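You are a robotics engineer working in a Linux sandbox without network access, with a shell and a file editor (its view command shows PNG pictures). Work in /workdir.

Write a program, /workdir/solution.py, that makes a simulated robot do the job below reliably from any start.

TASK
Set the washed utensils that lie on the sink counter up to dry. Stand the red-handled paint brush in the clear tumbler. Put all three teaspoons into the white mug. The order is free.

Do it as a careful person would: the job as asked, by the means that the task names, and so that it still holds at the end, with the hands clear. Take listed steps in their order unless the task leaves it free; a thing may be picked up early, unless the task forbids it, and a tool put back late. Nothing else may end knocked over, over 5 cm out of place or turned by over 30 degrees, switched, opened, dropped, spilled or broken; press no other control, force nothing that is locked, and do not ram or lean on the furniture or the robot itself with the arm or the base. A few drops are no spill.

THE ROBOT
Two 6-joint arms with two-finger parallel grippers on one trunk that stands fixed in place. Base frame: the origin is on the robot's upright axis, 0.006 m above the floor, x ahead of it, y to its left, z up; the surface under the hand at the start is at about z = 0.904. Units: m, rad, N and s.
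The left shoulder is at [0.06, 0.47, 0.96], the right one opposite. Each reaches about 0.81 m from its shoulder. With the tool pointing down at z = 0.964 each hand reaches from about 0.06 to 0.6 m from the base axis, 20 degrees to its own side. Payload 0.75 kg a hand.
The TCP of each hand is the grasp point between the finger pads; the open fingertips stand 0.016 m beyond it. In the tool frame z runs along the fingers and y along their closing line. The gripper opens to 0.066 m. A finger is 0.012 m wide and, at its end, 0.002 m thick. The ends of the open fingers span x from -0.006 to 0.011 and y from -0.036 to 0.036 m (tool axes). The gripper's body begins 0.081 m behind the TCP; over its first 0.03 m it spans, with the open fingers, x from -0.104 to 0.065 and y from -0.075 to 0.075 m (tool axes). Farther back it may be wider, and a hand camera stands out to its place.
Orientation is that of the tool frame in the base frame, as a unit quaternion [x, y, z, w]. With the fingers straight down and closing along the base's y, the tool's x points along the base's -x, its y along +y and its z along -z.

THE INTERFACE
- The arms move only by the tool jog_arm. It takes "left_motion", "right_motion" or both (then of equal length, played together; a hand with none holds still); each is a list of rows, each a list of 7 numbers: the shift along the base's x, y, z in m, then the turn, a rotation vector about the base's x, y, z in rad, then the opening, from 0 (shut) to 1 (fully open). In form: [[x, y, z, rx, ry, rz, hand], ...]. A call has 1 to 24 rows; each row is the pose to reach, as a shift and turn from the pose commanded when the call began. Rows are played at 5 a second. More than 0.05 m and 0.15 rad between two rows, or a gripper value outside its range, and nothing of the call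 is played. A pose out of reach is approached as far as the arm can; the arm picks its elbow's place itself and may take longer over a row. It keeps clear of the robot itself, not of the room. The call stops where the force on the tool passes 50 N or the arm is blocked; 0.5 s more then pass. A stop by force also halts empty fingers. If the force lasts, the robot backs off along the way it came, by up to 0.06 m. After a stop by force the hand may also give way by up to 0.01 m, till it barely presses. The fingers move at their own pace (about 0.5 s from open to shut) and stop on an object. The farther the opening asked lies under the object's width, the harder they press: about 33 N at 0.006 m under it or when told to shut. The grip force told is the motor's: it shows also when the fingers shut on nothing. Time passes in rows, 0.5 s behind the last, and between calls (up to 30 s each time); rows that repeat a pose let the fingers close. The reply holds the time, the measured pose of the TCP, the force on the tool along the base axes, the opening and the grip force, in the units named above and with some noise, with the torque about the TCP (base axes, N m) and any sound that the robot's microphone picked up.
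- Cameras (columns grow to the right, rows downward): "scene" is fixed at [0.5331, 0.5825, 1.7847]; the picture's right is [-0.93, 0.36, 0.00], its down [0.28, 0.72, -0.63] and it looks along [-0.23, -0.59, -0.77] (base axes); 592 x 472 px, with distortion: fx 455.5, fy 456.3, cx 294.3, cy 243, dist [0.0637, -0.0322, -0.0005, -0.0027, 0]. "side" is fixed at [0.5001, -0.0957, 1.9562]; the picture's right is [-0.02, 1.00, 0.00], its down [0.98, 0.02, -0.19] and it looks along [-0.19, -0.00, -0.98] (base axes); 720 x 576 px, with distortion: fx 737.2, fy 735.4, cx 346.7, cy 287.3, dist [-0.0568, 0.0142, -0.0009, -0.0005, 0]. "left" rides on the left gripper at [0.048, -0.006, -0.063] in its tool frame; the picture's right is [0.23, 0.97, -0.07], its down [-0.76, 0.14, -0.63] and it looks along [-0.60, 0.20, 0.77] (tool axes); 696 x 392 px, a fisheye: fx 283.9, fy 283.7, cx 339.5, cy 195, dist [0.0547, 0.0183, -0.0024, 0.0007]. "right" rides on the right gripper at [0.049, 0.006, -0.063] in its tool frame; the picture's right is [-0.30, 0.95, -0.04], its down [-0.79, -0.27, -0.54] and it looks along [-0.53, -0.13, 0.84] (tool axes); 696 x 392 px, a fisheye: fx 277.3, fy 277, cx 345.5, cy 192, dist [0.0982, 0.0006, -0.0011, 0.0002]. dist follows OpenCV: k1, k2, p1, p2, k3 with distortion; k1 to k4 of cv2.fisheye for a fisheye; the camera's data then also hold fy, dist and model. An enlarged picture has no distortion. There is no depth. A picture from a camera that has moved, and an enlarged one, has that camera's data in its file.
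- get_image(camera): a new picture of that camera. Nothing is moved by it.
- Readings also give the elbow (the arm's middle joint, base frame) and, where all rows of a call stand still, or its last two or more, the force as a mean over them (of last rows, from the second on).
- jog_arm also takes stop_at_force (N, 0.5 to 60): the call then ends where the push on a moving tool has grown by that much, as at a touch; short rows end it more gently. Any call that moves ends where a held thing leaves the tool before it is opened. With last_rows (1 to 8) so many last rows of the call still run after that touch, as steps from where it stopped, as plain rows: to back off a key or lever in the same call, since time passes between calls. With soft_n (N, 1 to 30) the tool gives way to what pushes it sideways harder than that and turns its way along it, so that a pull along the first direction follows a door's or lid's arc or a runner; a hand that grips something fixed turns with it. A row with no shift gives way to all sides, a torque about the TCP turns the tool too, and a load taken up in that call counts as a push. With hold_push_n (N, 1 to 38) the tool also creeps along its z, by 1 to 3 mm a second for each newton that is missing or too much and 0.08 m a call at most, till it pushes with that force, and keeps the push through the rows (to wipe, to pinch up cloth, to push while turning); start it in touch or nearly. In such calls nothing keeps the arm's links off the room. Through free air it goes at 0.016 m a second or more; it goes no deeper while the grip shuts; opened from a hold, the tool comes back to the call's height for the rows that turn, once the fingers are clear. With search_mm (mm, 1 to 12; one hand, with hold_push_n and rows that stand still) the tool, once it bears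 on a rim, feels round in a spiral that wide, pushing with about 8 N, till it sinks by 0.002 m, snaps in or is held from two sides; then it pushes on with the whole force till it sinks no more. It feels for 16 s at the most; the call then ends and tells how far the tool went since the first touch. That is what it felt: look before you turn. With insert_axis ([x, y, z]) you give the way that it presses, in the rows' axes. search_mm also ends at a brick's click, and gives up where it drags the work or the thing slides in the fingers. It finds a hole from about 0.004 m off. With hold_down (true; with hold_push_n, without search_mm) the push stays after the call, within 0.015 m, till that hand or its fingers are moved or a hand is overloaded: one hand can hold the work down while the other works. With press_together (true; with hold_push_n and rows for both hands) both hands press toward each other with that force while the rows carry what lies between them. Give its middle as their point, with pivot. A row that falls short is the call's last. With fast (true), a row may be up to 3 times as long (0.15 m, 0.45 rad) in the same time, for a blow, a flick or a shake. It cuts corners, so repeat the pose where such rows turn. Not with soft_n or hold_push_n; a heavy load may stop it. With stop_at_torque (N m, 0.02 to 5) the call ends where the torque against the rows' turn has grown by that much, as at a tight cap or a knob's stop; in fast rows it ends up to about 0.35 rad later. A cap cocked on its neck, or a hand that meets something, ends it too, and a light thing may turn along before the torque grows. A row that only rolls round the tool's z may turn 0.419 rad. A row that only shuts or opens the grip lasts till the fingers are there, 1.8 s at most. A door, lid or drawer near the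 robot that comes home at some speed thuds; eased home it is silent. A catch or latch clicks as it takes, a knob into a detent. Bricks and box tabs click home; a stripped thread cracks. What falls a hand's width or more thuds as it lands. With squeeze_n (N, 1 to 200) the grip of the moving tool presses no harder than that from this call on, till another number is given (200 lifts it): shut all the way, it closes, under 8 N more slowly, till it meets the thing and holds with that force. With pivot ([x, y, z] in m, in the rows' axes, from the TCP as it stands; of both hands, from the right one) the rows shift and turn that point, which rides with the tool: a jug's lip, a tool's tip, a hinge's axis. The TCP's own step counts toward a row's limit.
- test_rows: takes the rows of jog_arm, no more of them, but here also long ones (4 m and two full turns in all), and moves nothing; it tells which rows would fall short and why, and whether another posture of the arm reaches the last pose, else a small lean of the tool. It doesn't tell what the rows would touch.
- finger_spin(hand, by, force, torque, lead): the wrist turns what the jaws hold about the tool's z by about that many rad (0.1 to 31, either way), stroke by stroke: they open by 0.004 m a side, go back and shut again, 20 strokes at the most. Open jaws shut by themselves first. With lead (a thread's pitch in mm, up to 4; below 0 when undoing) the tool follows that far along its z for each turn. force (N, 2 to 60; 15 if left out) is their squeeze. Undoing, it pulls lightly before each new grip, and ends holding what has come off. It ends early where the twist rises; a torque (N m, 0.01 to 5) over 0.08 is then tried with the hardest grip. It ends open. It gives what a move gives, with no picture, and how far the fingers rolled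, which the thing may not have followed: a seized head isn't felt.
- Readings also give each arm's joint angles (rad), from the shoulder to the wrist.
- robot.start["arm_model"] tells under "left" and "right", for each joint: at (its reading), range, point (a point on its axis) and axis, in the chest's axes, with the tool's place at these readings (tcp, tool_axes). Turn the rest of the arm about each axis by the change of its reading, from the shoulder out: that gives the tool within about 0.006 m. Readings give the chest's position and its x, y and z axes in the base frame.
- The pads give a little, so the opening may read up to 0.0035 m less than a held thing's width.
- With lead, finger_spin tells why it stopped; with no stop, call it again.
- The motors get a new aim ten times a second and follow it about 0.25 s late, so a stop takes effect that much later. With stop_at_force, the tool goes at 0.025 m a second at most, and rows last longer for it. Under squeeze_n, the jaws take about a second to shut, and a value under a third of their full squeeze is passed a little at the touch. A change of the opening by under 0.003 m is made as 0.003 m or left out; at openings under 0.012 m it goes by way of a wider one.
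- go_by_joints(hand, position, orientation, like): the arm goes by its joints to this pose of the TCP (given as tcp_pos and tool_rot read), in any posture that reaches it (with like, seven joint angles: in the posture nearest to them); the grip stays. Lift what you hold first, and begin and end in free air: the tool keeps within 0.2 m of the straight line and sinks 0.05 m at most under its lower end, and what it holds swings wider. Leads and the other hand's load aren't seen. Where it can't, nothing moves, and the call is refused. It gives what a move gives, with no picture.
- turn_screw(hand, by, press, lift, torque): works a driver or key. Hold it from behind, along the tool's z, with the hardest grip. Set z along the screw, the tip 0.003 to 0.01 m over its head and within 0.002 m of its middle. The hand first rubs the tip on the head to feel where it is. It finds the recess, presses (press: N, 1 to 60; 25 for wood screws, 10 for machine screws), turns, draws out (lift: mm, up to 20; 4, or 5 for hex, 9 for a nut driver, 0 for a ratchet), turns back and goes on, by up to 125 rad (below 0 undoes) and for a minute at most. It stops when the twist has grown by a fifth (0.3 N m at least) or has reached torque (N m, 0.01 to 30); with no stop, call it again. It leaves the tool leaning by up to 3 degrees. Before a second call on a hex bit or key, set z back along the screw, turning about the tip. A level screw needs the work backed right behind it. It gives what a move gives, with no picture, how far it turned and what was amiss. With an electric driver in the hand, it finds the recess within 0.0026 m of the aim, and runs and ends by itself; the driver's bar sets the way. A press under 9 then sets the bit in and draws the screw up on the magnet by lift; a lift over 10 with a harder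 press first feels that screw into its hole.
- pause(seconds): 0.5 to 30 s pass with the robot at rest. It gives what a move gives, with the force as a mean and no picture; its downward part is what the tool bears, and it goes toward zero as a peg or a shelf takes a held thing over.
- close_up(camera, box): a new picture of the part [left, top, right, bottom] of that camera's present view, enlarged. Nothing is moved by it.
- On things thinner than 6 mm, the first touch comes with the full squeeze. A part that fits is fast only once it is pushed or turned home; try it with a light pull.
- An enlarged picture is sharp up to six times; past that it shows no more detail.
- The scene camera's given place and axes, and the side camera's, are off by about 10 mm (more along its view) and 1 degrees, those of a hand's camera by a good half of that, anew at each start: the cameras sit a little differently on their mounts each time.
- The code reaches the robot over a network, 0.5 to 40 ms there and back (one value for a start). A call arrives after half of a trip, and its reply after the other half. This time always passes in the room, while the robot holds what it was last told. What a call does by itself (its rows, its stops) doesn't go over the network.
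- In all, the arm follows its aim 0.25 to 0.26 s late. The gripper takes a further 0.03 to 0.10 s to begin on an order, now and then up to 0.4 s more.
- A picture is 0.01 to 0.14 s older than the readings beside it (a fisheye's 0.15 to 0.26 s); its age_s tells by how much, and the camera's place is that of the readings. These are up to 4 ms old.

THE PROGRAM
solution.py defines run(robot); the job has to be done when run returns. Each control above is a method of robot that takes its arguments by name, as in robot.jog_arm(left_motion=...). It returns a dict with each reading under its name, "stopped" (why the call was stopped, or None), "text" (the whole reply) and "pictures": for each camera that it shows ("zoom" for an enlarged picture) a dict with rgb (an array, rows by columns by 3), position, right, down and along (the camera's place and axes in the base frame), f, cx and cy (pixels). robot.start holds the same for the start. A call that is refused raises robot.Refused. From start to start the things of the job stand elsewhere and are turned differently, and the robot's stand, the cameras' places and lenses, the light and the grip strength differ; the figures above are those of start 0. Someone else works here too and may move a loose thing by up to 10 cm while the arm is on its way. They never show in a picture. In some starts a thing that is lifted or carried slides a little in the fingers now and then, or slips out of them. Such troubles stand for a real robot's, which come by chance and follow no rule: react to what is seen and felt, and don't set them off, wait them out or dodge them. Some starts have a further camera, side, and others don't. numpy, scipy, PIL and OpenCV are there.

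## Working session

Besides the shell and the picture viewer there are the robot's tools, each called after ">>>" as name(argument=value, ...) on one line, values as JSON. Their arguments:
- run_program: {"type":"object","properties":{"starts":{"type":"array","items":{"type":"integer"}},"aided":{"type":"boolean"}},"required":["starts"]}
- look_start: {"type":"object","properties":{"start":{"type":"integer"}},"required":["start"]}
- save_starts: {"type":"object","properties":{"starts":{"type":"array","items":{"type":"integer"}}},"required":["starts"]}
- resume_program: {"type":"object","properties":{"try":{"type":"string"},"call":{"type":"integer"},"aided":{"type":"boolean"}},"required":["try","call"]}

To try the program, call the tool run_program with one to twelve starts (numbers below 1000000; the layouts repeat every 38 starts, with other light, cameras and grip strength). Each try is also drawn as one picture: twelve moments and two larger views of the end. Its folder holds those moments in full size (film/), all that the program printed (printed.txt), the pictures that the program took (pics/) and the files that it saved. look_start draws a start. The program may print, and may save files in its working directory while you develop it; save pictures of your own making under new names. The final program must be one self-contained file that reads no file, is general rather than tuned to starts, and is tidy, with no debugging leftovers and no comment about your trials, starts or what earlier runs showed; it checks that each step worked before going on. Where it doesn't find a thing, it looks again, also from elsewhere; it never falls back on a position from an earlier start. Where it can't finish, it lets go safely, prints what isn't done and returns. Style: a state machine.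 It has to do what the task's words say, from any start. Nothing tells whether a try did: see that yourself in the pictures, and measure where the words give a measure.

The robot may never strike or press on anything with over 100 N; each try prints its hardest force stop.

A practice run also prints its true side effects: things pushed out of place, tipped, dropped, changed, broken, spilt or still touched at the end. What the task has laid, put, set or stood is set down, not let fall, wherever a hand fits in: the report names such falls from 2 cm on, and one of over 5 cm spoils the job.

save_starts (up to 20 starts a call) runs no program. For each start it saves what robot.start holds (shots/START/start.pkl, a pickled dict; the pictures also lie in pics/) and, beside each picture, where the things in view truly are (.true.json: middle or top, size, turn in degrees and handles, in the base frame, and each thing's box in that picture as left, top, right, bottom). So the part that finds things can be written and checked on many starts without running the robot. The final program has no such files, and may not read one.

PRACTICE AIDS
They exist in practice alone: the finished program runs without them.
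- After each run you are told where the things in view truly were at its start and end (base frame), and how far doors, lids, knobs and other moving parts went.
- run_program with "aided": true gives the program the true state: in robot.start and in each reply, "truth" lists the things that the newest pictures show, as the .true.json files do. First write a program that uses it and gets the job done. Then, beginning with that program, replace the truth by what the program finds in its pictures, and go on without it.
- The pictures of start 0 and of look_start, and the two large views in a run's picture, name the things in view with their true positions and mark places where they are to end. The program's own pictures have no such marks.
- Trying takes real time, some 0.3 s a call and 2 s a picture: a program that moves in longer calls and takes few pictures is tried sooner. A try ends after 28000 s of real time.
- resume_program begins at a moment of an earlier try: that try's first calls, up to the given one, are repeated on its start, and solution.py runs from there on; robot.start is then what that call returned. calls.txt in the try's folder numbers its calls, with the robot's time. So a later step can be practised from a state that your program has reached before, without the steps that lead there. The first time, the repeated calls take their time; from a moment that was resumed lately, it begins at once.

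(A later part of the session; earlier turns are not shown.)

View /tmp/scene_a.jpg

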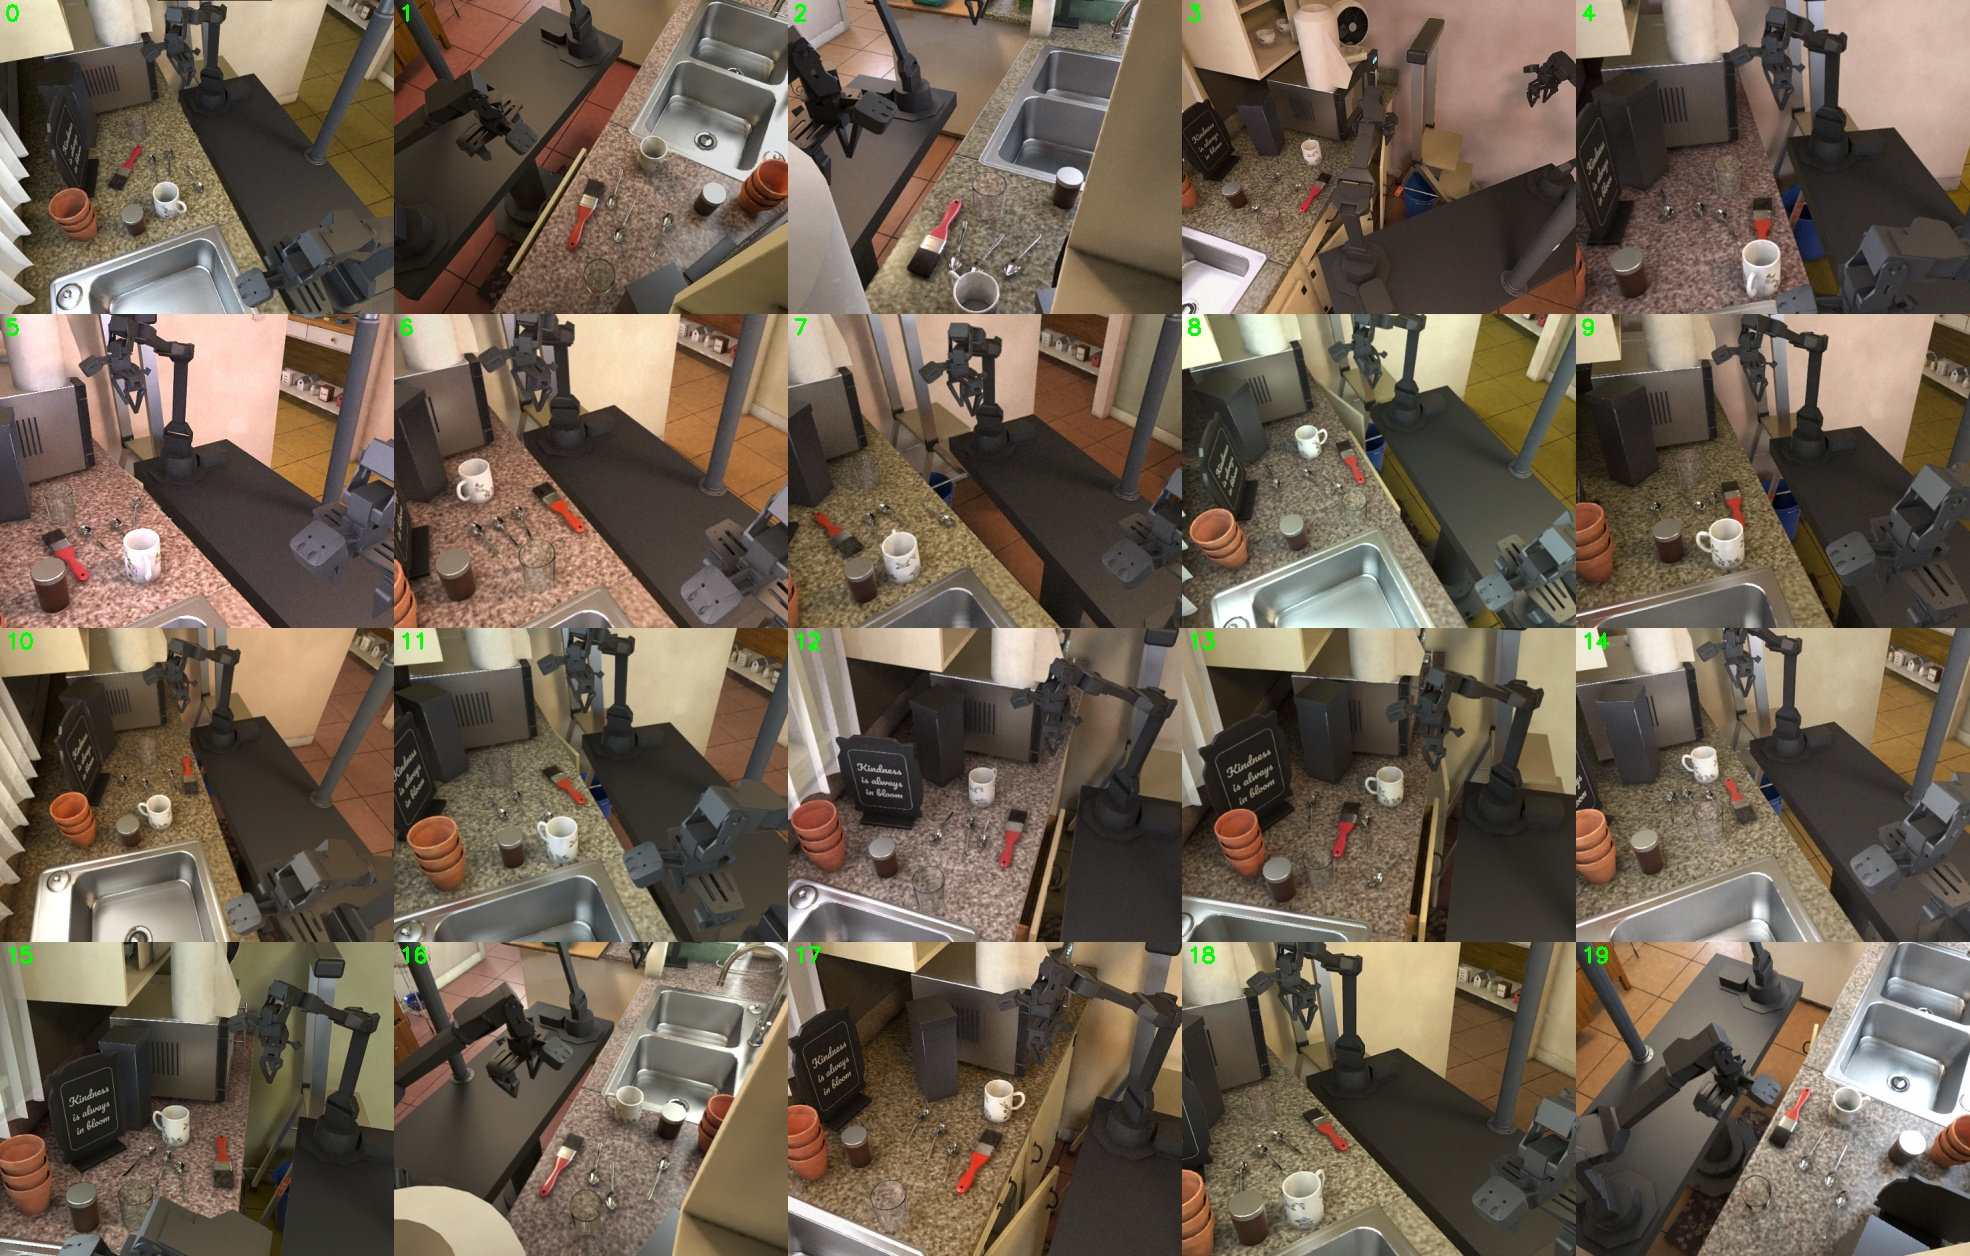

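```bash
cd /workdir && python3 - <<'E'
import cv2,numpy as np
ims=[]
for s in range(20):
    im=cv2.imread(f'/workdir/shots/{s}/pics/000_side.png')
    im=cv2.resize(im,(394,314),interpolation=cv2.INTER_AREA)
    cv2.putText(im,str(s),(5,20),0,0.7,(0,255,0),2)
    ims.append(im)
cv2.imwrite(f'/tmp/side_a.jpg',np.vstack([np.hstack(ims[i:i+5]) for i in range(0,20,5)]))
ims=[]
for s in [1,2,3,4,5,6,7,8,21,22,24,36]:
    im=cv2.imread(f'/workdir/shots/{s}/pics/000_{"left" if s==3 else "right"}.png')
    cv2.putText(im,str(s),(5,20),0,0.7,(0,255,0),2)
    ims.append(im)
cv2.imwrite(f'/tmp/hand_a.jpg',np.vstack([np.hstack(ims[i:i+3]) for i in range(0,12,3)]))
E
```

```text
(no output)
```

View /tmp/scene_b.jpg

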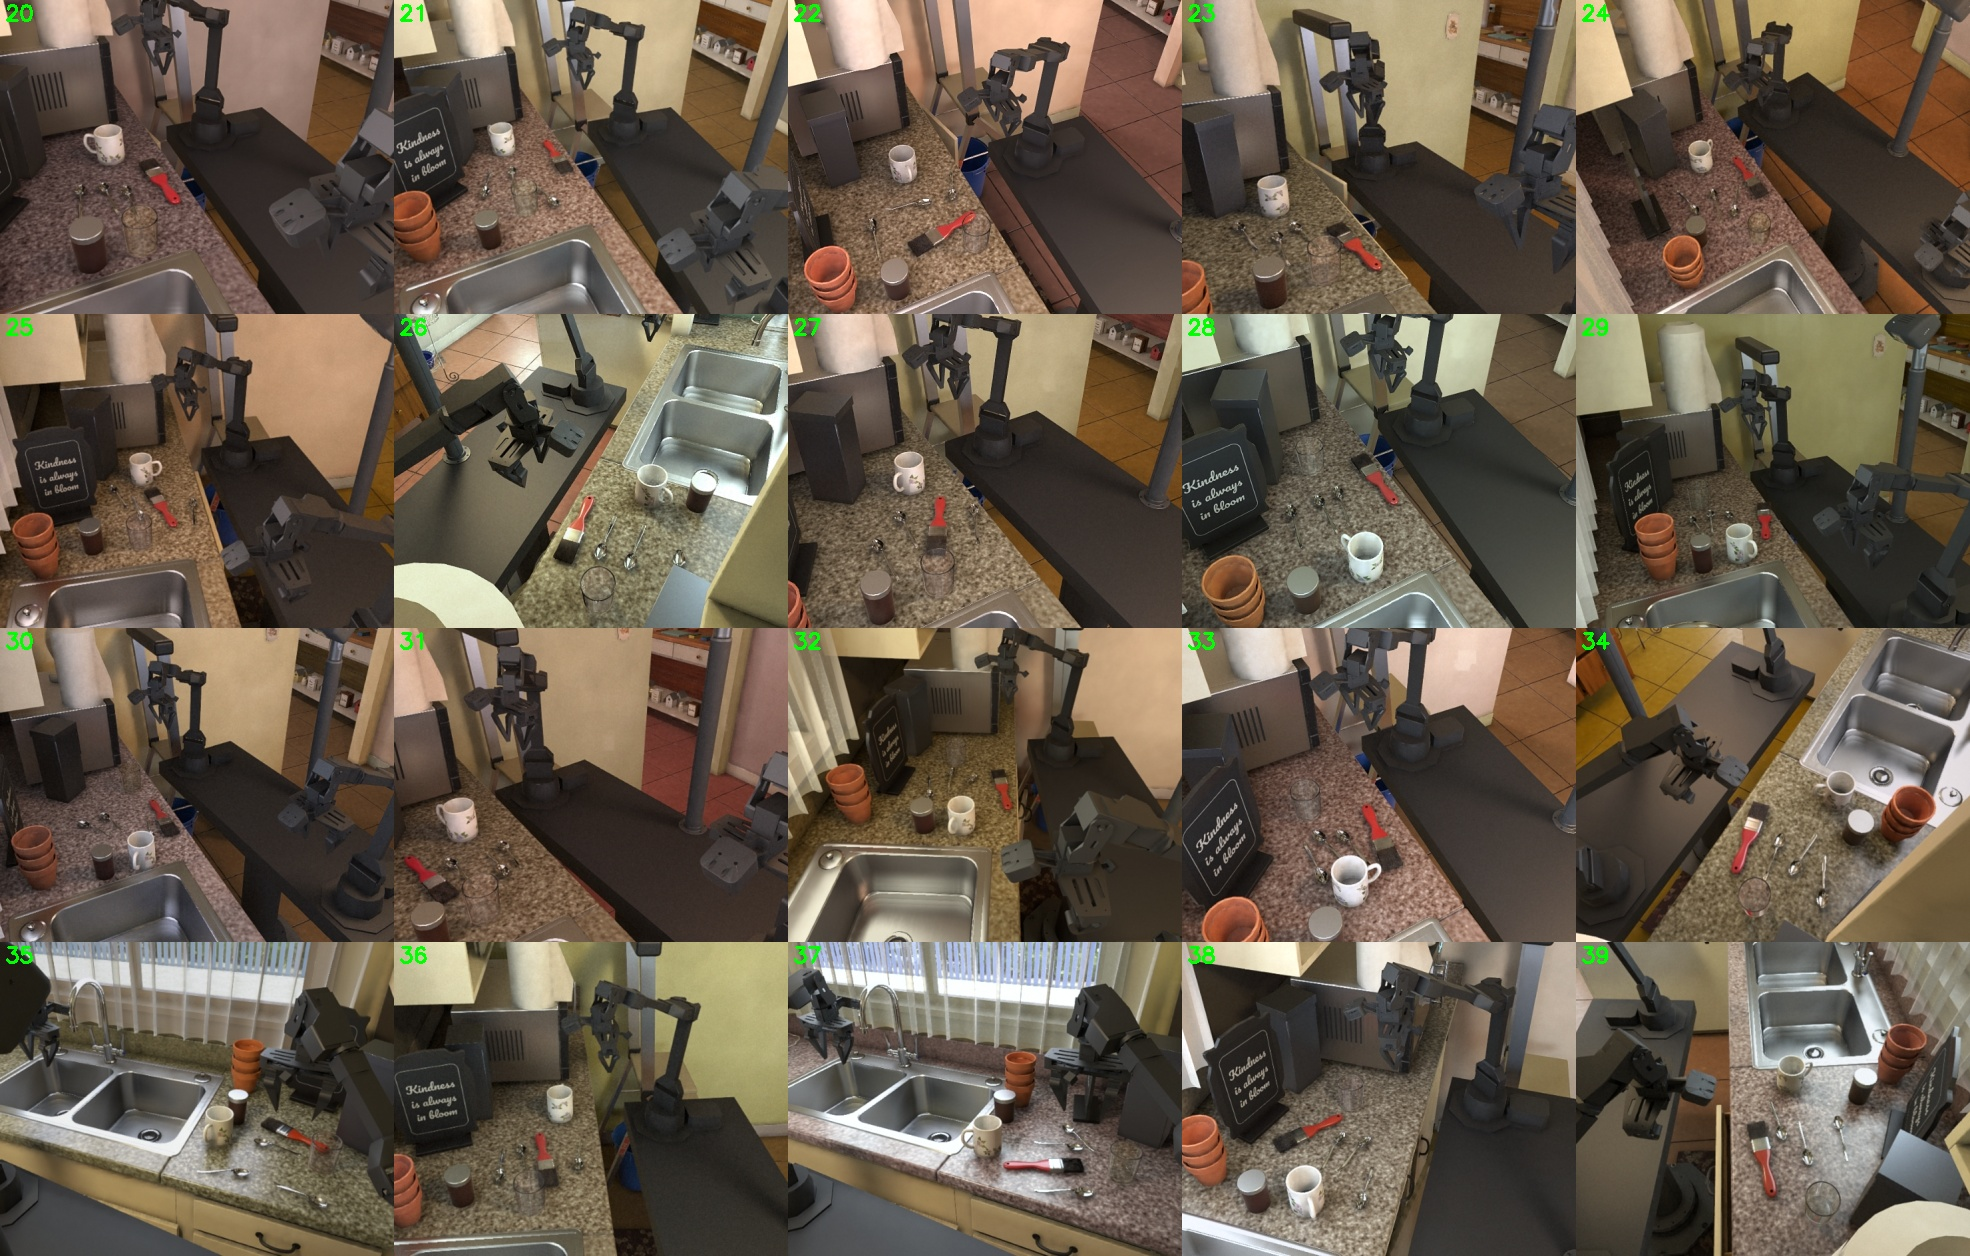

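View /tmp/side_a.jpg

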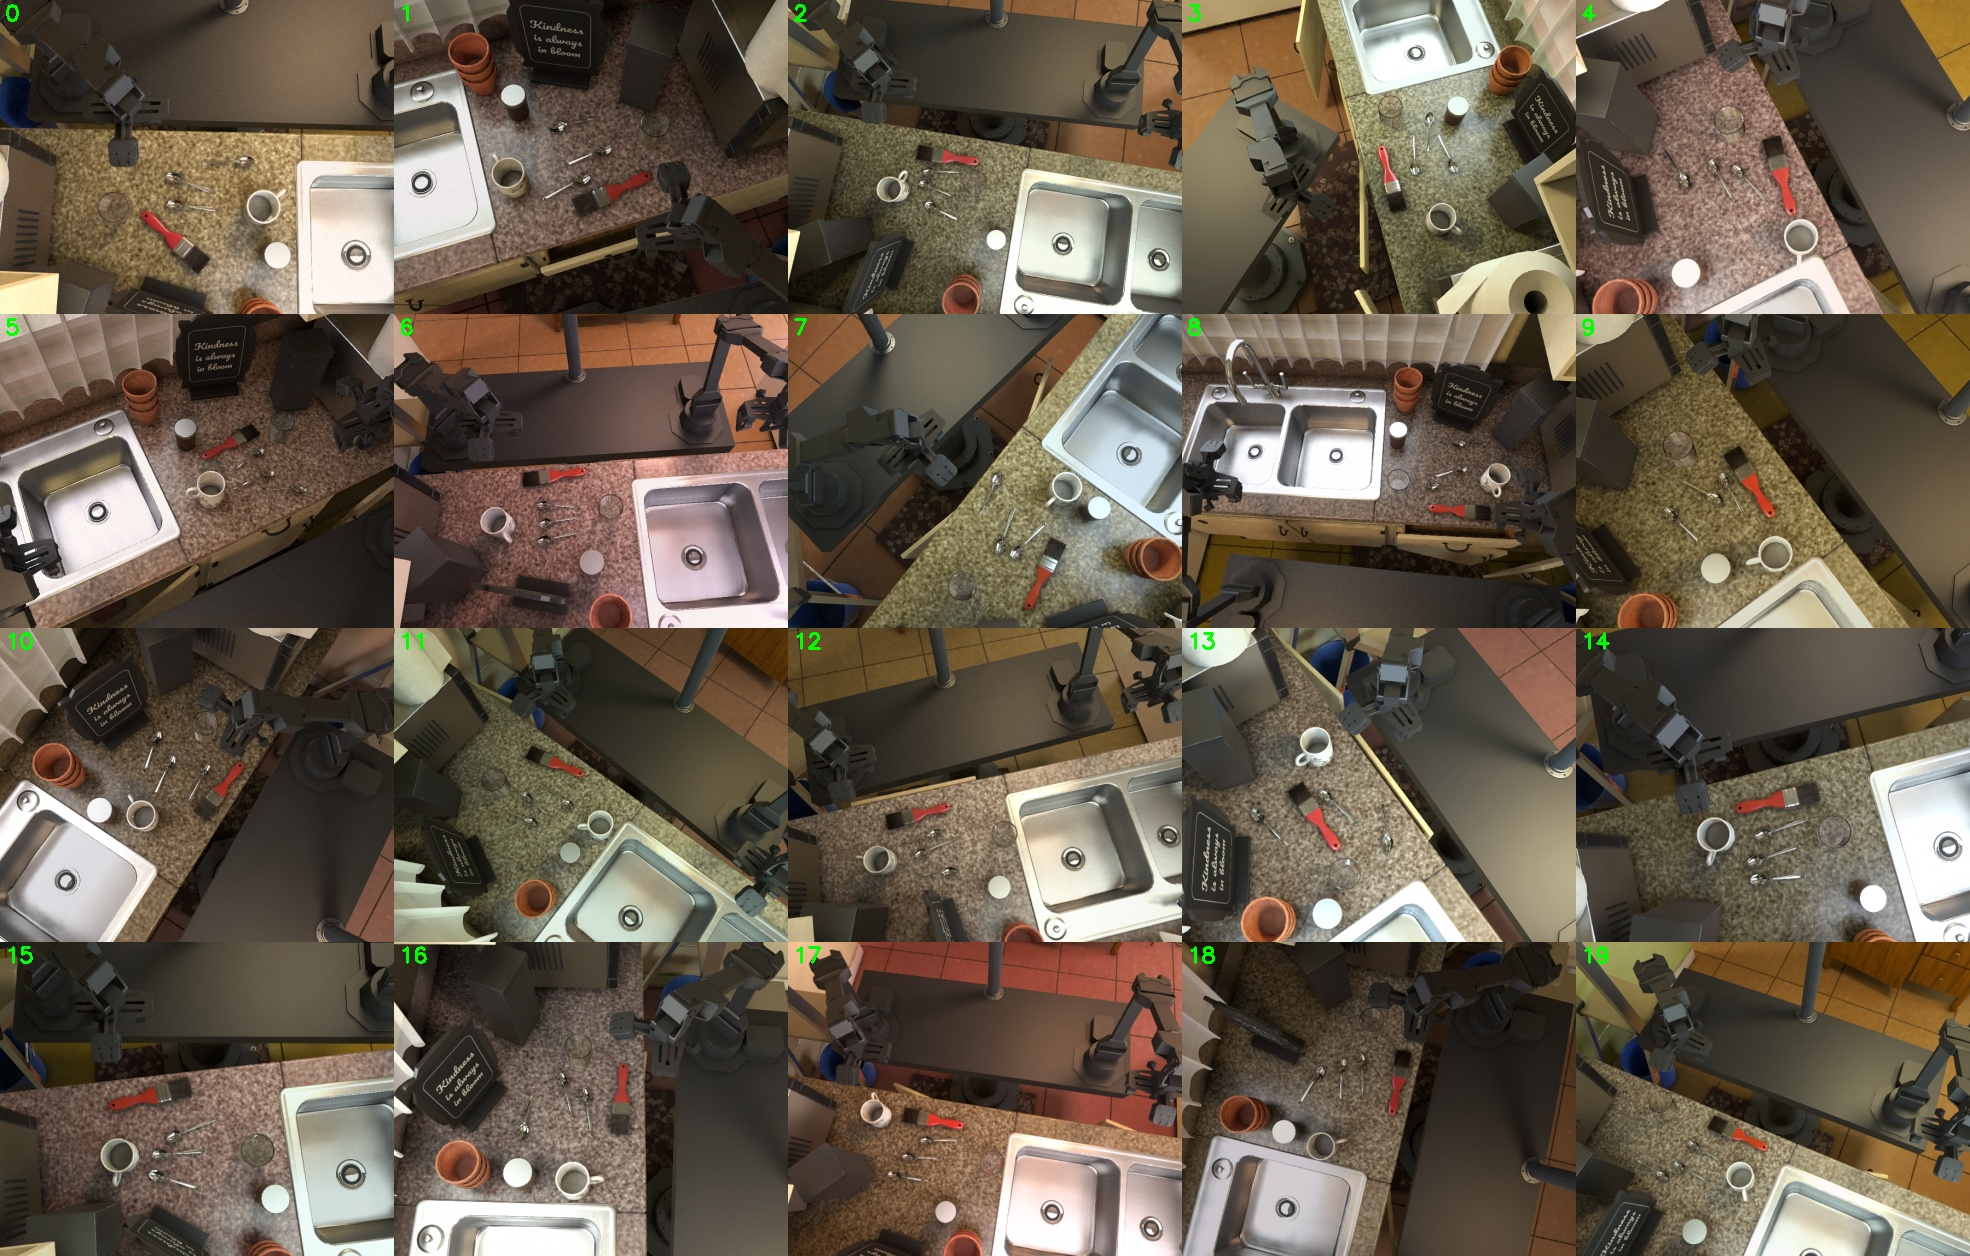

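View /tmp/hand_a.jpg

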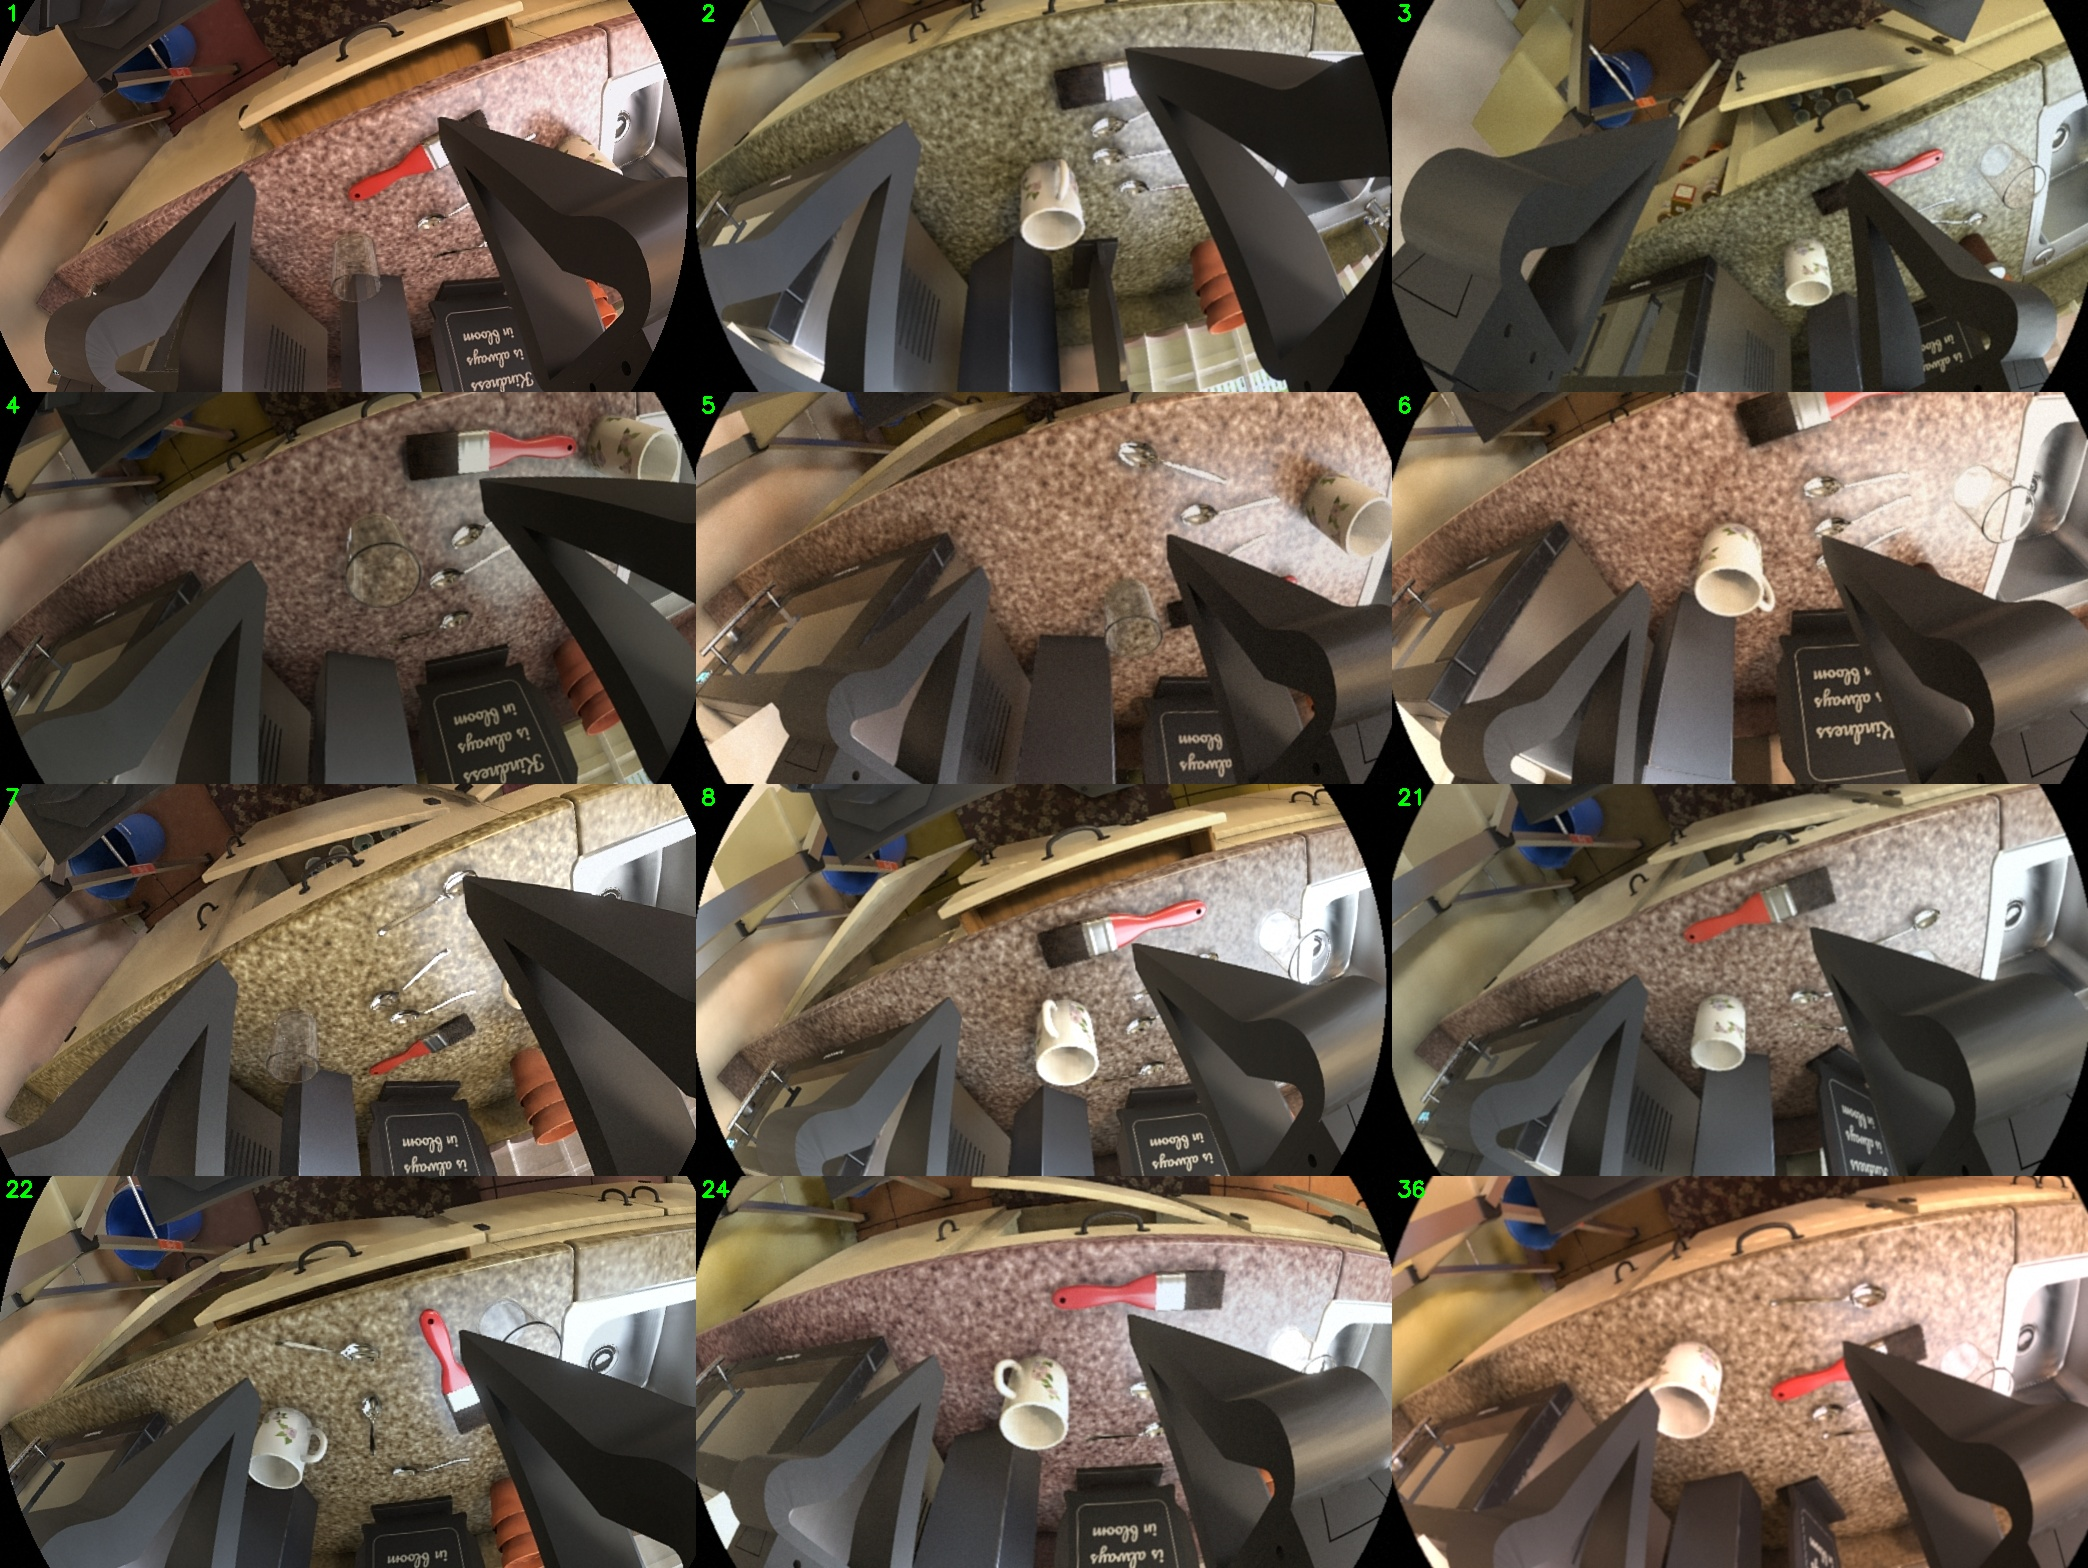

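```bash
cd /workdir && which gcc g++ cc clang; df -h . /tmp | cat; cat > solution.py <<'E'
import pickle, time
import numpy as np
from scipy.spatial.transform import Rotation as Rot

def run(robot):
    log=[]
    def rec(name,r):
        log.append((name,r)); print(name, 'clock',r.get('clock'),'stopped',r.get('stopped'),{k:v['rgb'].shape for k,v in (r.get('pictures') or {}).items()}, r.get('right_tcp_pos'), r.get('right_force'), r.get('right_opening'), round(time.time()-t0,1))
        return r
    t0=time.time()
    s=rec('start',robot.start)
    print(list(s))
    cmd=[np.array(s['right_tcp_pos']),Rot.from_quat(s['right_tool_rot'])]
    def move(p,R,g):
        d=np.array(p)-cmd[0]; rv=(R*cmd[1].inv()).as_rotvec()
        n=int(max(np.linalg.norm(d)/0.035,np.linalg.norm(rv)/0.12))+1
        rows=[[*(d*k/n),*(rv*k/n),g] for k in range(1,n+1)]
        rows+= [rows[-1]]*2
        r=robot.jog_arm(right_motion=[[float(v) for v in row] for row in rows])
        cmd[0]=np.array(p);cmd[1]=R
        print('  cmd',np.round(p,4),'err mm',np.round((np.array(r['right_tcp_pos'])-p)*1000,1),'deg',np.round((Rot.from_quat(r['right_tool_rot'])*R.inv()).as_rotvec(degrees=True),2))
        return rec('move',r)
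    down=Rot.from_quat([0,1,0,0])
    def ori(yaw,tilt): return Rot.from_euler('z',yaw,degrees=True)*Rot.from_euler('y',-tilt,degrees=True)*down
    r=move(cmd[0],cmd[1],0.5); print(r['text']); print(list(r))
    r=rec('img',robot.get_image(camera='right')); print(r['text']); print(list(r)); print(r.get('truth'))
    move(cmd[0],cmd[1],0.0)
    rec('img',robot.get_image(camera='right'))
    r=rec('zoom',robot.close_up(camera='scene',box=[120,140,340,340])); print(r['text']); print({k:v for k,v in r['pictures']['zoom'].items() if k!='rgb'})
    r=rec('zoom',robot.close_up(camera='right',box=[300,120,460,240])); print(r['text']); print({k:v for k,v in r['pictures']['zoom'].items() if k!='rgb'})
    r=rec('zoom',robot.close_up(camera='scene',box=[200,10,320,130]))
    for p,yaw,tilt in [((0.32,-0.28,1.15),0,15),((0.32,-0.16,1.15),0,15),((0.32,-0.04,1.15),0,15),((0.42,-0.02,1.14),10,25),((0.44,-0.14,1.14),0,20),((0.44,-0.26,1.14),0,20),((0.38,-0.12,1.05),0,0),((0.38,-0.10,1.0),-90,20)]:
        move(np.array(p),ori(yaw,tilt),1.0)
        rec('img',robot.get_image(camera='right'))
    r=rec('zoom',robot.close_up(camera='right',box=[100,0,600,392])); print({k:v for k,v in r['pictures']['zoom'].items() if k!='rgb'})
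    r=robot.test_rows(right_motion=[[0.3,0,0,0,0,0,1],[0.5,0,0,0,0,0,1]]); print(r)
    pickle.dump(log,open('log.pkl','wb'))
E
```

```text
Filesystem      Size  Used Avail Use% Mounted on
/dev/vda        252G  1.6G   80G   2% /
/dev/vda        252G  1.6G   80G   2% /which: no gcc in (/usr/local/sbin:/usr/local/bin:/usr/sbin:/usr/bin:/sbin:/bin)
which: no g++ in (/usr/local/sbin:/usr/local/bin:/usr/sbin:/usr/bin:/sbin:/bin)
which: no cc in (/usr/local/sbin:/usr/local/bin:/usr/sbin:/usr/bin:/sbin:/bin)
which: no clang in (/usr/local/sbin:/usr/local/bin:/usr/sbin:/usr/bin:/sbin:/bin)
```

>>> run_program(starts=[0], aided=true)

```text
start 0: the program ran to its end; ended at 18 s after 25 calls; force stops 0; side effects: none; picture: runs/003_start0/film.png
truly, at the start (base frame, m): teaspoon middle [0.373, -0.113, 0.911], turned -108.0 degrees; transfer-wrapped mug middle [0.421, 0.075, 0.951], turned 128.0 degrees; teaspoon middle [0.432, -0.105, 0.911], turned -95.0 degrees; teaspoon middle [0.31, -0.02, 0.911], turned 93.0 degrees; paint brush middle [0.518, -0.153, 0.912], turned 51.0 degrees; tumbler middle [0.443, -0.298, 0.947], turned 165.0 degrees; paper towel roll middle [0.388, -0.546, 1.344], turned -180.0 degrees; tall steel canister lid middle [0.644, -0.364, 1.18], turned 163.0 degrees; tap spout middle [0.678, 0.653, 1.176], turned to 0.0 degrees (shut 0.0, open 60.0); tall steel canister middle [0.644, -0.364, 1.047], turned 163.0 degrees; chalkboard sign middle [0.666, -0.154, 1.067], turned -105.0 degrees
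truly, at the end (base frame, m): teaspoon middle [0.373, -0.113, 0.911], turned -108.0 degrees; transfer-wrapped mug middle [0.421, 0.075, 0.951], turned 128.0 degrees; teaspoon middle [0.432, -0.105, 0.911], turned -95.0 degrees; teaspoon middle [0.31, -0.02, 0.911], turned 93.0 degrees; paint brush middle [0.518, -0.153, 0.912], turned 51.0 degrees; tumbler middle [0.443, -0.298, 0.947], turned 165.0 degrees; jar of cloves middle [0.545, 0.093, 0.95], turned -150.0 degrees; chalkboard sign middle [0.666, -0.154, 1.067], turned -105.0 degrees; tall steel canister middle [0.644, -0.364, 1.047], turned 163.0 degrees; tap spout middle [0.678, 0.653, 1.176], turned to 0.0 degrees (shut 0.0, open 60.0); terracotta pot middle [0.694, 0.052, 0.988], turned -179.0 degrees; terracotta pot middle [0.694, 0.052, 1.029], turned -179.0 degrees; terracotta pot middle [0.694, 0.052, 0.948], turned -179.0 degrees
truly, parts that move: tap spout turns from 0 (shut) to 60 (open) degrees: 0 at the start, 0 to 0 on the way, 0 at the end; microwave door turns from 0 (shut) to 100 (open) degrees: 0 at the start, 0 to 0 on the way, 0 at the end; spoon drawer slides from 0 (shut) to 351 (open) mm: 0 at the start, 0 to 0 on the way, 0 at the end
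: 340.1, 'age_s': 0.176}
{'stopped': None, 'text': 'right hand would fall short: row 1, 2 (row 1: the arm is stretched; short by 0.151 m and 0.0 rad; no clear posture reaches the last pose from here)', 'right hand would fall short': 'row 1, 2 (row 1: the arm is stretched; short by 0.151 m and 0.0 rad; no clear posture reaches the last pose from here)', 'truth': [{'name': 'teaspoon', 'centre': [0.373, -0.113, 0.911], 'size': [0.14, 0.029, 0.014], 'yaw': -108.0, 'tilt': 0, 'foot_top_z': [0.904, 0.918], 'handles': [[0.379, -0.095, 0.911]]}, {'name': 'transfer-wrapped mug', 'centre': [0.421, 0.075, 0.951], 'size': [0.117, 0.08, 0.094], 'yaw': 128.0, 'tilt': 0, 'foot_top_z': [0.904, 0.998], 'handles': [[0.389, 0.116, 0.959]]}, {'name': 'teaspoon', 'centre': [0.432, -0.105, 0.911], 'size': [0.14, 0.029, 0.014], 'yaw': -95.0, 'tilt': 0, 'foot_top_z': [0.904, 0.918], 'handles': [[0.434, -0.086, 0.911]]}, {'name': 'teaspoon', 'centre': [0.31, -0.02, 0.911], 'size': [0.14, 0.029, 0.014], 'yaw': 93.0, 'tilt': 0, 'foot_top_z': [0.904, 0.918], 'handles': [[0.311, -0.039, 0.911]]}, {'name': 'paint brush', 'centre': [0.518, -0.153, 0.912], 'size': [0.206, 0.048, 0.016], 'yaw': 51.0, 'tilt': 0, 'foot_top_z': [0.904, 0.92], 'handles': [[0.48, -0.2, 0.911]]}, {'name': 'tumbler', 'centre': [0.443, -0.298, 0.947], 'size': [0.075, 0.073, 0.086], 'yaw': 165.0, 'tilt': 0, 'foot_top_z': [0.904, 0.99]}, {'name': 'jar of cloves', 'centre': [0.545, 0.093, 0.95], 'size': [0.063, 0.062, 0.091], 'yaw': -150.0, 'tilt': 0, 'foot_top_z': [0.904, 0.995]}, {'name': 'chalkboard sign', 'centre': [0.666, -0.154, 1.067], 'size': [0.238, 0.075, 0.325], 'yaw': -105.0, 'tilt': 0, 'foot_top_z': [0.904, 1.23]}, {'name': 'tall steel canister', 'centre': [0.644, -0.364, 1.047], 'size': [0.1, 0.119, 0.286], 'yaw': 163.0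, 'tilt': 0, 'foot_top_z': [0.904, 1.19]}, {'name': 'tap spout', 'centre': [0.678, 0.653, 1.176], 'handles': [[0.566, 0.652, 1.14]], 'moves': 'turns', 'axis': [0.0, 0.0, 1.0], 'pivot': [0.756, 0.653, 0.997], 'now': 0.0, 'shut_open': [0.0, 60.0]}, {'name': 'terracotta pot', 'centre': [0.694, 0.052, 0.988], 'size': [0.1, 0.1, 0.087], 'yaw': -179.0, 'tilt': 0, 'foot_top_z': [0.945, 1.032]}, {'name': 'terracotta pot', 'centre': [0.694, 0.052, 1.029], 'size': [0.1, 0.1, 0.087], 'yaw': -179.0, 'tilt': 0, 'foot_top_z': [0.986, 1.072]}, {'name': 'terracotta pot', 'centre': [0.694, 0.052, 0.948], 'size': [0.1, 0.1, 0.087], 'yaw': -179.0, 'tilt': 0, 'foot_top_z': [0.904, 0.991]}], 'pictures': {}}
```

```bash
cd /workdir && ls runs/003_start0 runs/003_start0/*/ && cut -c1-330 runs/003_start0/printed.txt | grep -v "^left_\|^chest" | head -120; head -5 runs/003_start0/calls.txt | cut -c1-200
```

```text
runs/003_start0:
calls.txt
film
film.png
log.pkl
pics
printed.txt
solution.py

runs/003_start0/film/:
00_0s.png
01_0s.png
02_6s.png
03_6s.png
04_6s.png
05_12s.png
06_12s.png
07_18s.png
08_18s.png
09_18s.png
10_18s.png
11_18s.png

runs/003_start0/pics/:
000_left.json
000_left.png
000_right.json
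000_right.png
000_scene.json
000_scene.png
000_side.json
000_side.png
002_right.json
002_right.png
004_right.json
004_right.png
005_zoom.json
005_zoom.png
006_zoom.json
006_zoom.png
007_zoom.json
007_zoom.png
009_right.json
009_right.png
012_right.json
012_right.png
014_right.json
014_right.png
016_right.json
016_right.png
018_right.json
018_right.png
021_right.json
021_right.png
023_right.json
023_right.png
026_right.json
026_right.png
027_zoom.json
027_zoom.png
start clock 0.0 stopped None {'scene': (472, 592, 3), 'right': (392, 696, 3), 'left': (392, 696, 3), 'side': (576, 720, 3)} [0.2729, -0.2255, 1.1856] [0.5, 0.4, 0.3] 0.0659 0.0
['stopped', 'text', 'clock', 'left_tcp_pos', 'left_tool_rot', 'left_force', 'left_torque', 'left_opening', 'left_gripper_force', 'left_joint angles', 'left_elbow', 'right_tcp_pos', 'right_tool_rot', 'right_force', 'right_torque', 'right_opening', 'right_gripper_force', 'right_joint angles', 'right_elbow', 'chest position', 'ches
  cmd [ 0.2729 -0.2255  1.1856] err mm [ 0.1 -0.1  0. ] deg [0. 0. 0.]
move clock 1.4 stopped None {} [0.273, -0.2256, 1.1856] [4.0, 4.2, 7.5] 0.033 1.6
clock: 1.4
right_tcp_pos: [0.273, -0.2256, 1.1856]
right_tool_rot: [-0.001, 1.0, -0.004, -0.004]
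right_force: [4.0, 4.2, 7.5]
right_mean force: [4.17, 3.67, 6.66]
right_torque: [-0.19, 0.36, 0.06]
right_opening: 0.033
right_gripper_force: 0.1
right_joint angles: [0.853, -0.021, 0.0, 1.166, 0.0, 2.007, 0.852]
right_elbow: [0.095, -0.4301, 1.261]
right joints allow a turn about the tool's z of: [2.094, -3.84]
['stopped', 'text', 'clock', 'left_tcp_pos', 'left_tool_rot', 'left_force', 'left_mean force', 'left_torque', 'left_opening', 'left_gripper_force', 'left_joint angles', 'left_elbow', 'right_tcp_pos', 'right_tool_rot', 'right_force', 'right_mean force', 'right_torque', 'right_opening', 'right_gripper_force', 'right_joint angles',
img clock None stopped None {'right': (392, 696, 3)} None None None 2.8
taken
['stopped', 'text', 'taken', 'truth', 'pictures']
[{'name': 'teaspoon', 'centre': [0.373, -0.113, 0.911], 'size': [0.14, 0.029, 0.014], 'yaw': -108.0, 'tilt': 0, 'foot_top_z': [0.904, 0.918], 'handles': [[0.379, -0.095, 0.911]]}, {'name': 'transfer-wrapped mug', 'centre': [0.421, 0.075, 0.951], 'size': [0.117, 0.08, 0.094], 'yaw': 128.0, 'tilt': 0, 'foot_top_z': [0.904, 0.998],
  cmd [ 0.2729 -0.2255  1.1856] err mm [-0.4  0.4  0. ] deg [0.12 0.   0.11]
move clock 2.8 stopped None {} [0.2725, -0.2251, 1.1856] [-0.6, 1.8, 1.6] 0.0 4.2
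img clock None stopped None {'right': (392, 696, 3)} None None None 5.2
zoom clock None stopped None {'zoom': (476, 592, 3)} None None None 5.8
2.39 times; it has an f, cx and cy of its own
{'position': array([0.5331, 0.5825, 1.7847]), 'right': array([-0.9314,  0.3639,  0.    ]), 'down': array([ 0.2819,  0.7215, -0.6324]), 'along': array([-0.2301, -0.5891, -0.7746]), 'f': 1089.6, 'cx': 447.4, 'cy': 245.0, 'age_s': 0.115}
zoom clock None stopped None {'zoom': (696, 696, 3)} None None None 6.5
4.15 times; it has an f, cx and cy of its own
{'position': array([ 0.2248, -0.2192,  1.2481]), 'right': array([0.2935, 0.9554, 0.0339]), 'down': array([ 0.7997, -0.2649,  0.5389]), 'along': array([ 0.5237, -0.1311, -0.8418]), 'f': 1149.7, 'cx': 193.0, 'cy': 401.8, 'age_s': 0.177}
zoom clock None stopped None {'zoom': (476, 592, 3)} None None None 7.1
  cmd [ 0.32 -0.28  1.15] err mm [-0.2  2.9 -4.6] deg [-0.34  0.86 -0.04]
move clock 4.5 stopped None {} [0.3198, -0.2771, 1.1454] [9.7, 10.0, 10.6] 0.0659 8.8
img clock None stopped None {'right': (392, 696, 3)} None None None 9.8
  cmd [ 0.32 -0.16  1.15] err mm [-2.6 -3.1 -0.1] deg [ 0.33 -0.17  0.16]
move clock 6.3 stopped None {} [0.3174, -0.1631, 1.1499] [-7.8, -13.7, -12.0] 0.0659 11.7
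img clock None stopped None {'right': (392, 696, 3)} None None None 12.9
  cmd [ 0.32 -0.04  1.15] err mm [-1.1 -5.8 -3.3] deg [ 0.   -0.06  0.  ]
move clock 7.8 stopped None {} [0.3189, -0.0458, 1.1467] [-4.6, -9.0, -4.0] 0.0659 14.6
img clock None stopped None {'right': (392, 696, 3)} None None None 15.5
  cmd [ 0.42 -0.02  1.14] err mm [-82.8 -23.4   2.9] deg [-0.56  7.85 -7.37]
move clock 8.6 stopped None {} [0.3372, -0.0434, 1.1429] [-5.3, -8.8, -2.6] 0.0659 16.4
img clock None stopped None {'right': (392, 696, 3)} None None None 17.4
  cmd [ 0.44 -0.14  1.14] err mm [-78.  -15.9  -5.6] deg [-1.44  8.37 -7.71]
move clock 10.4 stopped None {} [0.362, -0.1559, 1.1344] [13.9, 19.9, 13.7] 0.0659 19.5
img clock None stopped None {'right': (392, 696, 3)} None None None 20.3
  cmd [ 0.44 -0.26  1.14] err mm [-78.2 -18.4   0.8] deg [-0.63  8.6  -7.69]
move clock 12.2 stopped None {} [0.3618, -0.2784, 1.1408] [12.0, 10.6, 10.0] 0.0659 22.2
img clock None stopped None {'right': (392, 696, 3)} None None None 23.4
  cmd [ 0.38 -0.12  1.05] err mm [-81.5 -25.    4.4] deg [-2.41  7.34 -7.46]
move clock 14.4 stopped None {} [0.2985, -0.145, 1.0544] [-10.5, -13.6, -6.8] 0.0659 25.5
img clock None stopped None {'right': (392, 696, 3)} None None None 26.3
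  cmd [ 0.38 -0.1   1.  ] err mm [-81.7 -23.6   5.5] deg [ 6.81 -0.5  -7.49]
move clock 18.2 stopped None {} [0.2983, -0.1236, 1.0055] [-9.6, -15.4, -6.0] 0.0659 30.1
img clock None stopped None {'right': (392, 696, 3)} None None None 31.5
zoom clock None stopped None {'zoom': (696, 696, 3)} None None None 32.6
{'position': array([ 0.3121, -0.0636,  1.055 ]), 'right': array([ 0.9093, -0.4016,  0.1091]), 'down': array([-0.3533, -0.6066,  0.7121]), 'along': array([-0.2197, -0.6861, -0.6936]), 'f': 259.3, 'cx': 337.7, 'cy': 340.1, 'age_s': 0.176}
{'stopped': None, 'text': 'right hand would fall short: row 1, 2 (row 1: the arm is stretched; short by 0.151 m and 0.0 rad; no clear posture reaches the last pose from here)', 'right hand would fall short': 'row 1, 2 (row 1: the arm is stretched; short by 0.151 m and 0.0 rad; no clear posture reaches the last pose from here)', 
1 1.4 s jog_arm
2 1.4 s get_image
3 2.8 s jog_arm
4 2.8 s get_image
5 2.8 s close_up
```

View /workdir/runs/003_start0/film.png

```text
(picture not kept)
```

```bash
cd /workdir && python3 - <<'E'
import pickle,cv2,numpy as np
log=pickle.load(open('runs/003_start0/log.pkl','rb'))
for i in (15,17,19):
    print(i,log[i][0]); print('\n'.join(l for l in log[i][1]['text'].split('\n') if not l.startswith(('left','chest'))))
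ims=[r['pictures']['right']['rgb'][...,::-1] for n,r in log if n=='img']
ims=ims+[ims[0]*0]*(12-len(ims))
cv2.imwrite('/tmp/a.jpg',np.vstack([np.hstack(ims[i:i+3]) for i in range(0,12,3)]))
z=[r['pictures']['zoom']['rgb'][...,::-1] for n,r in log if n=='zoom']
z=[np.pad(a,((0,696-a.shape[0]),(0,696-a.shape[1]),(0,0))) for a in z]
cv2.imwrite('/tmp/b.jpg',np.vstack([np.hstack([z[0][:480],z[2][:480]]),np.hstack([z[1],z[3]])]))
E
cat runs/003_start0/calls.txt | tr '\n' ';'
```

```text
15 img
taken
17 img
taken
19 img
taken
1 1.4 s jog_arm;2 1.4 s get_image;3 2.8 s jog_arm;4 2.8 s get_image;5 2.8 s close_up;6 2.9 s close_up;7 2.9 s close_up;8 4.5 s jog_arm;9 4.5 s get_image;10 6.3 s jog_arm;11 6.3 s get_image;12 7.8 s jog_arm;13 7.8 s get_image;14 8.6 s jog_arm;15 8.6 s get_image;16 10.4 s jog_arm;17 10.5 s get_image;18 12.2 s jog_arm;19 12.2 s get_image;20 14.4 s jog_arm;21 14.4 s get_image;22 18.2 s jog_arm;23 18.2 s get_image;24 18.3 s close_up;25 18.3 s test_rows;
```

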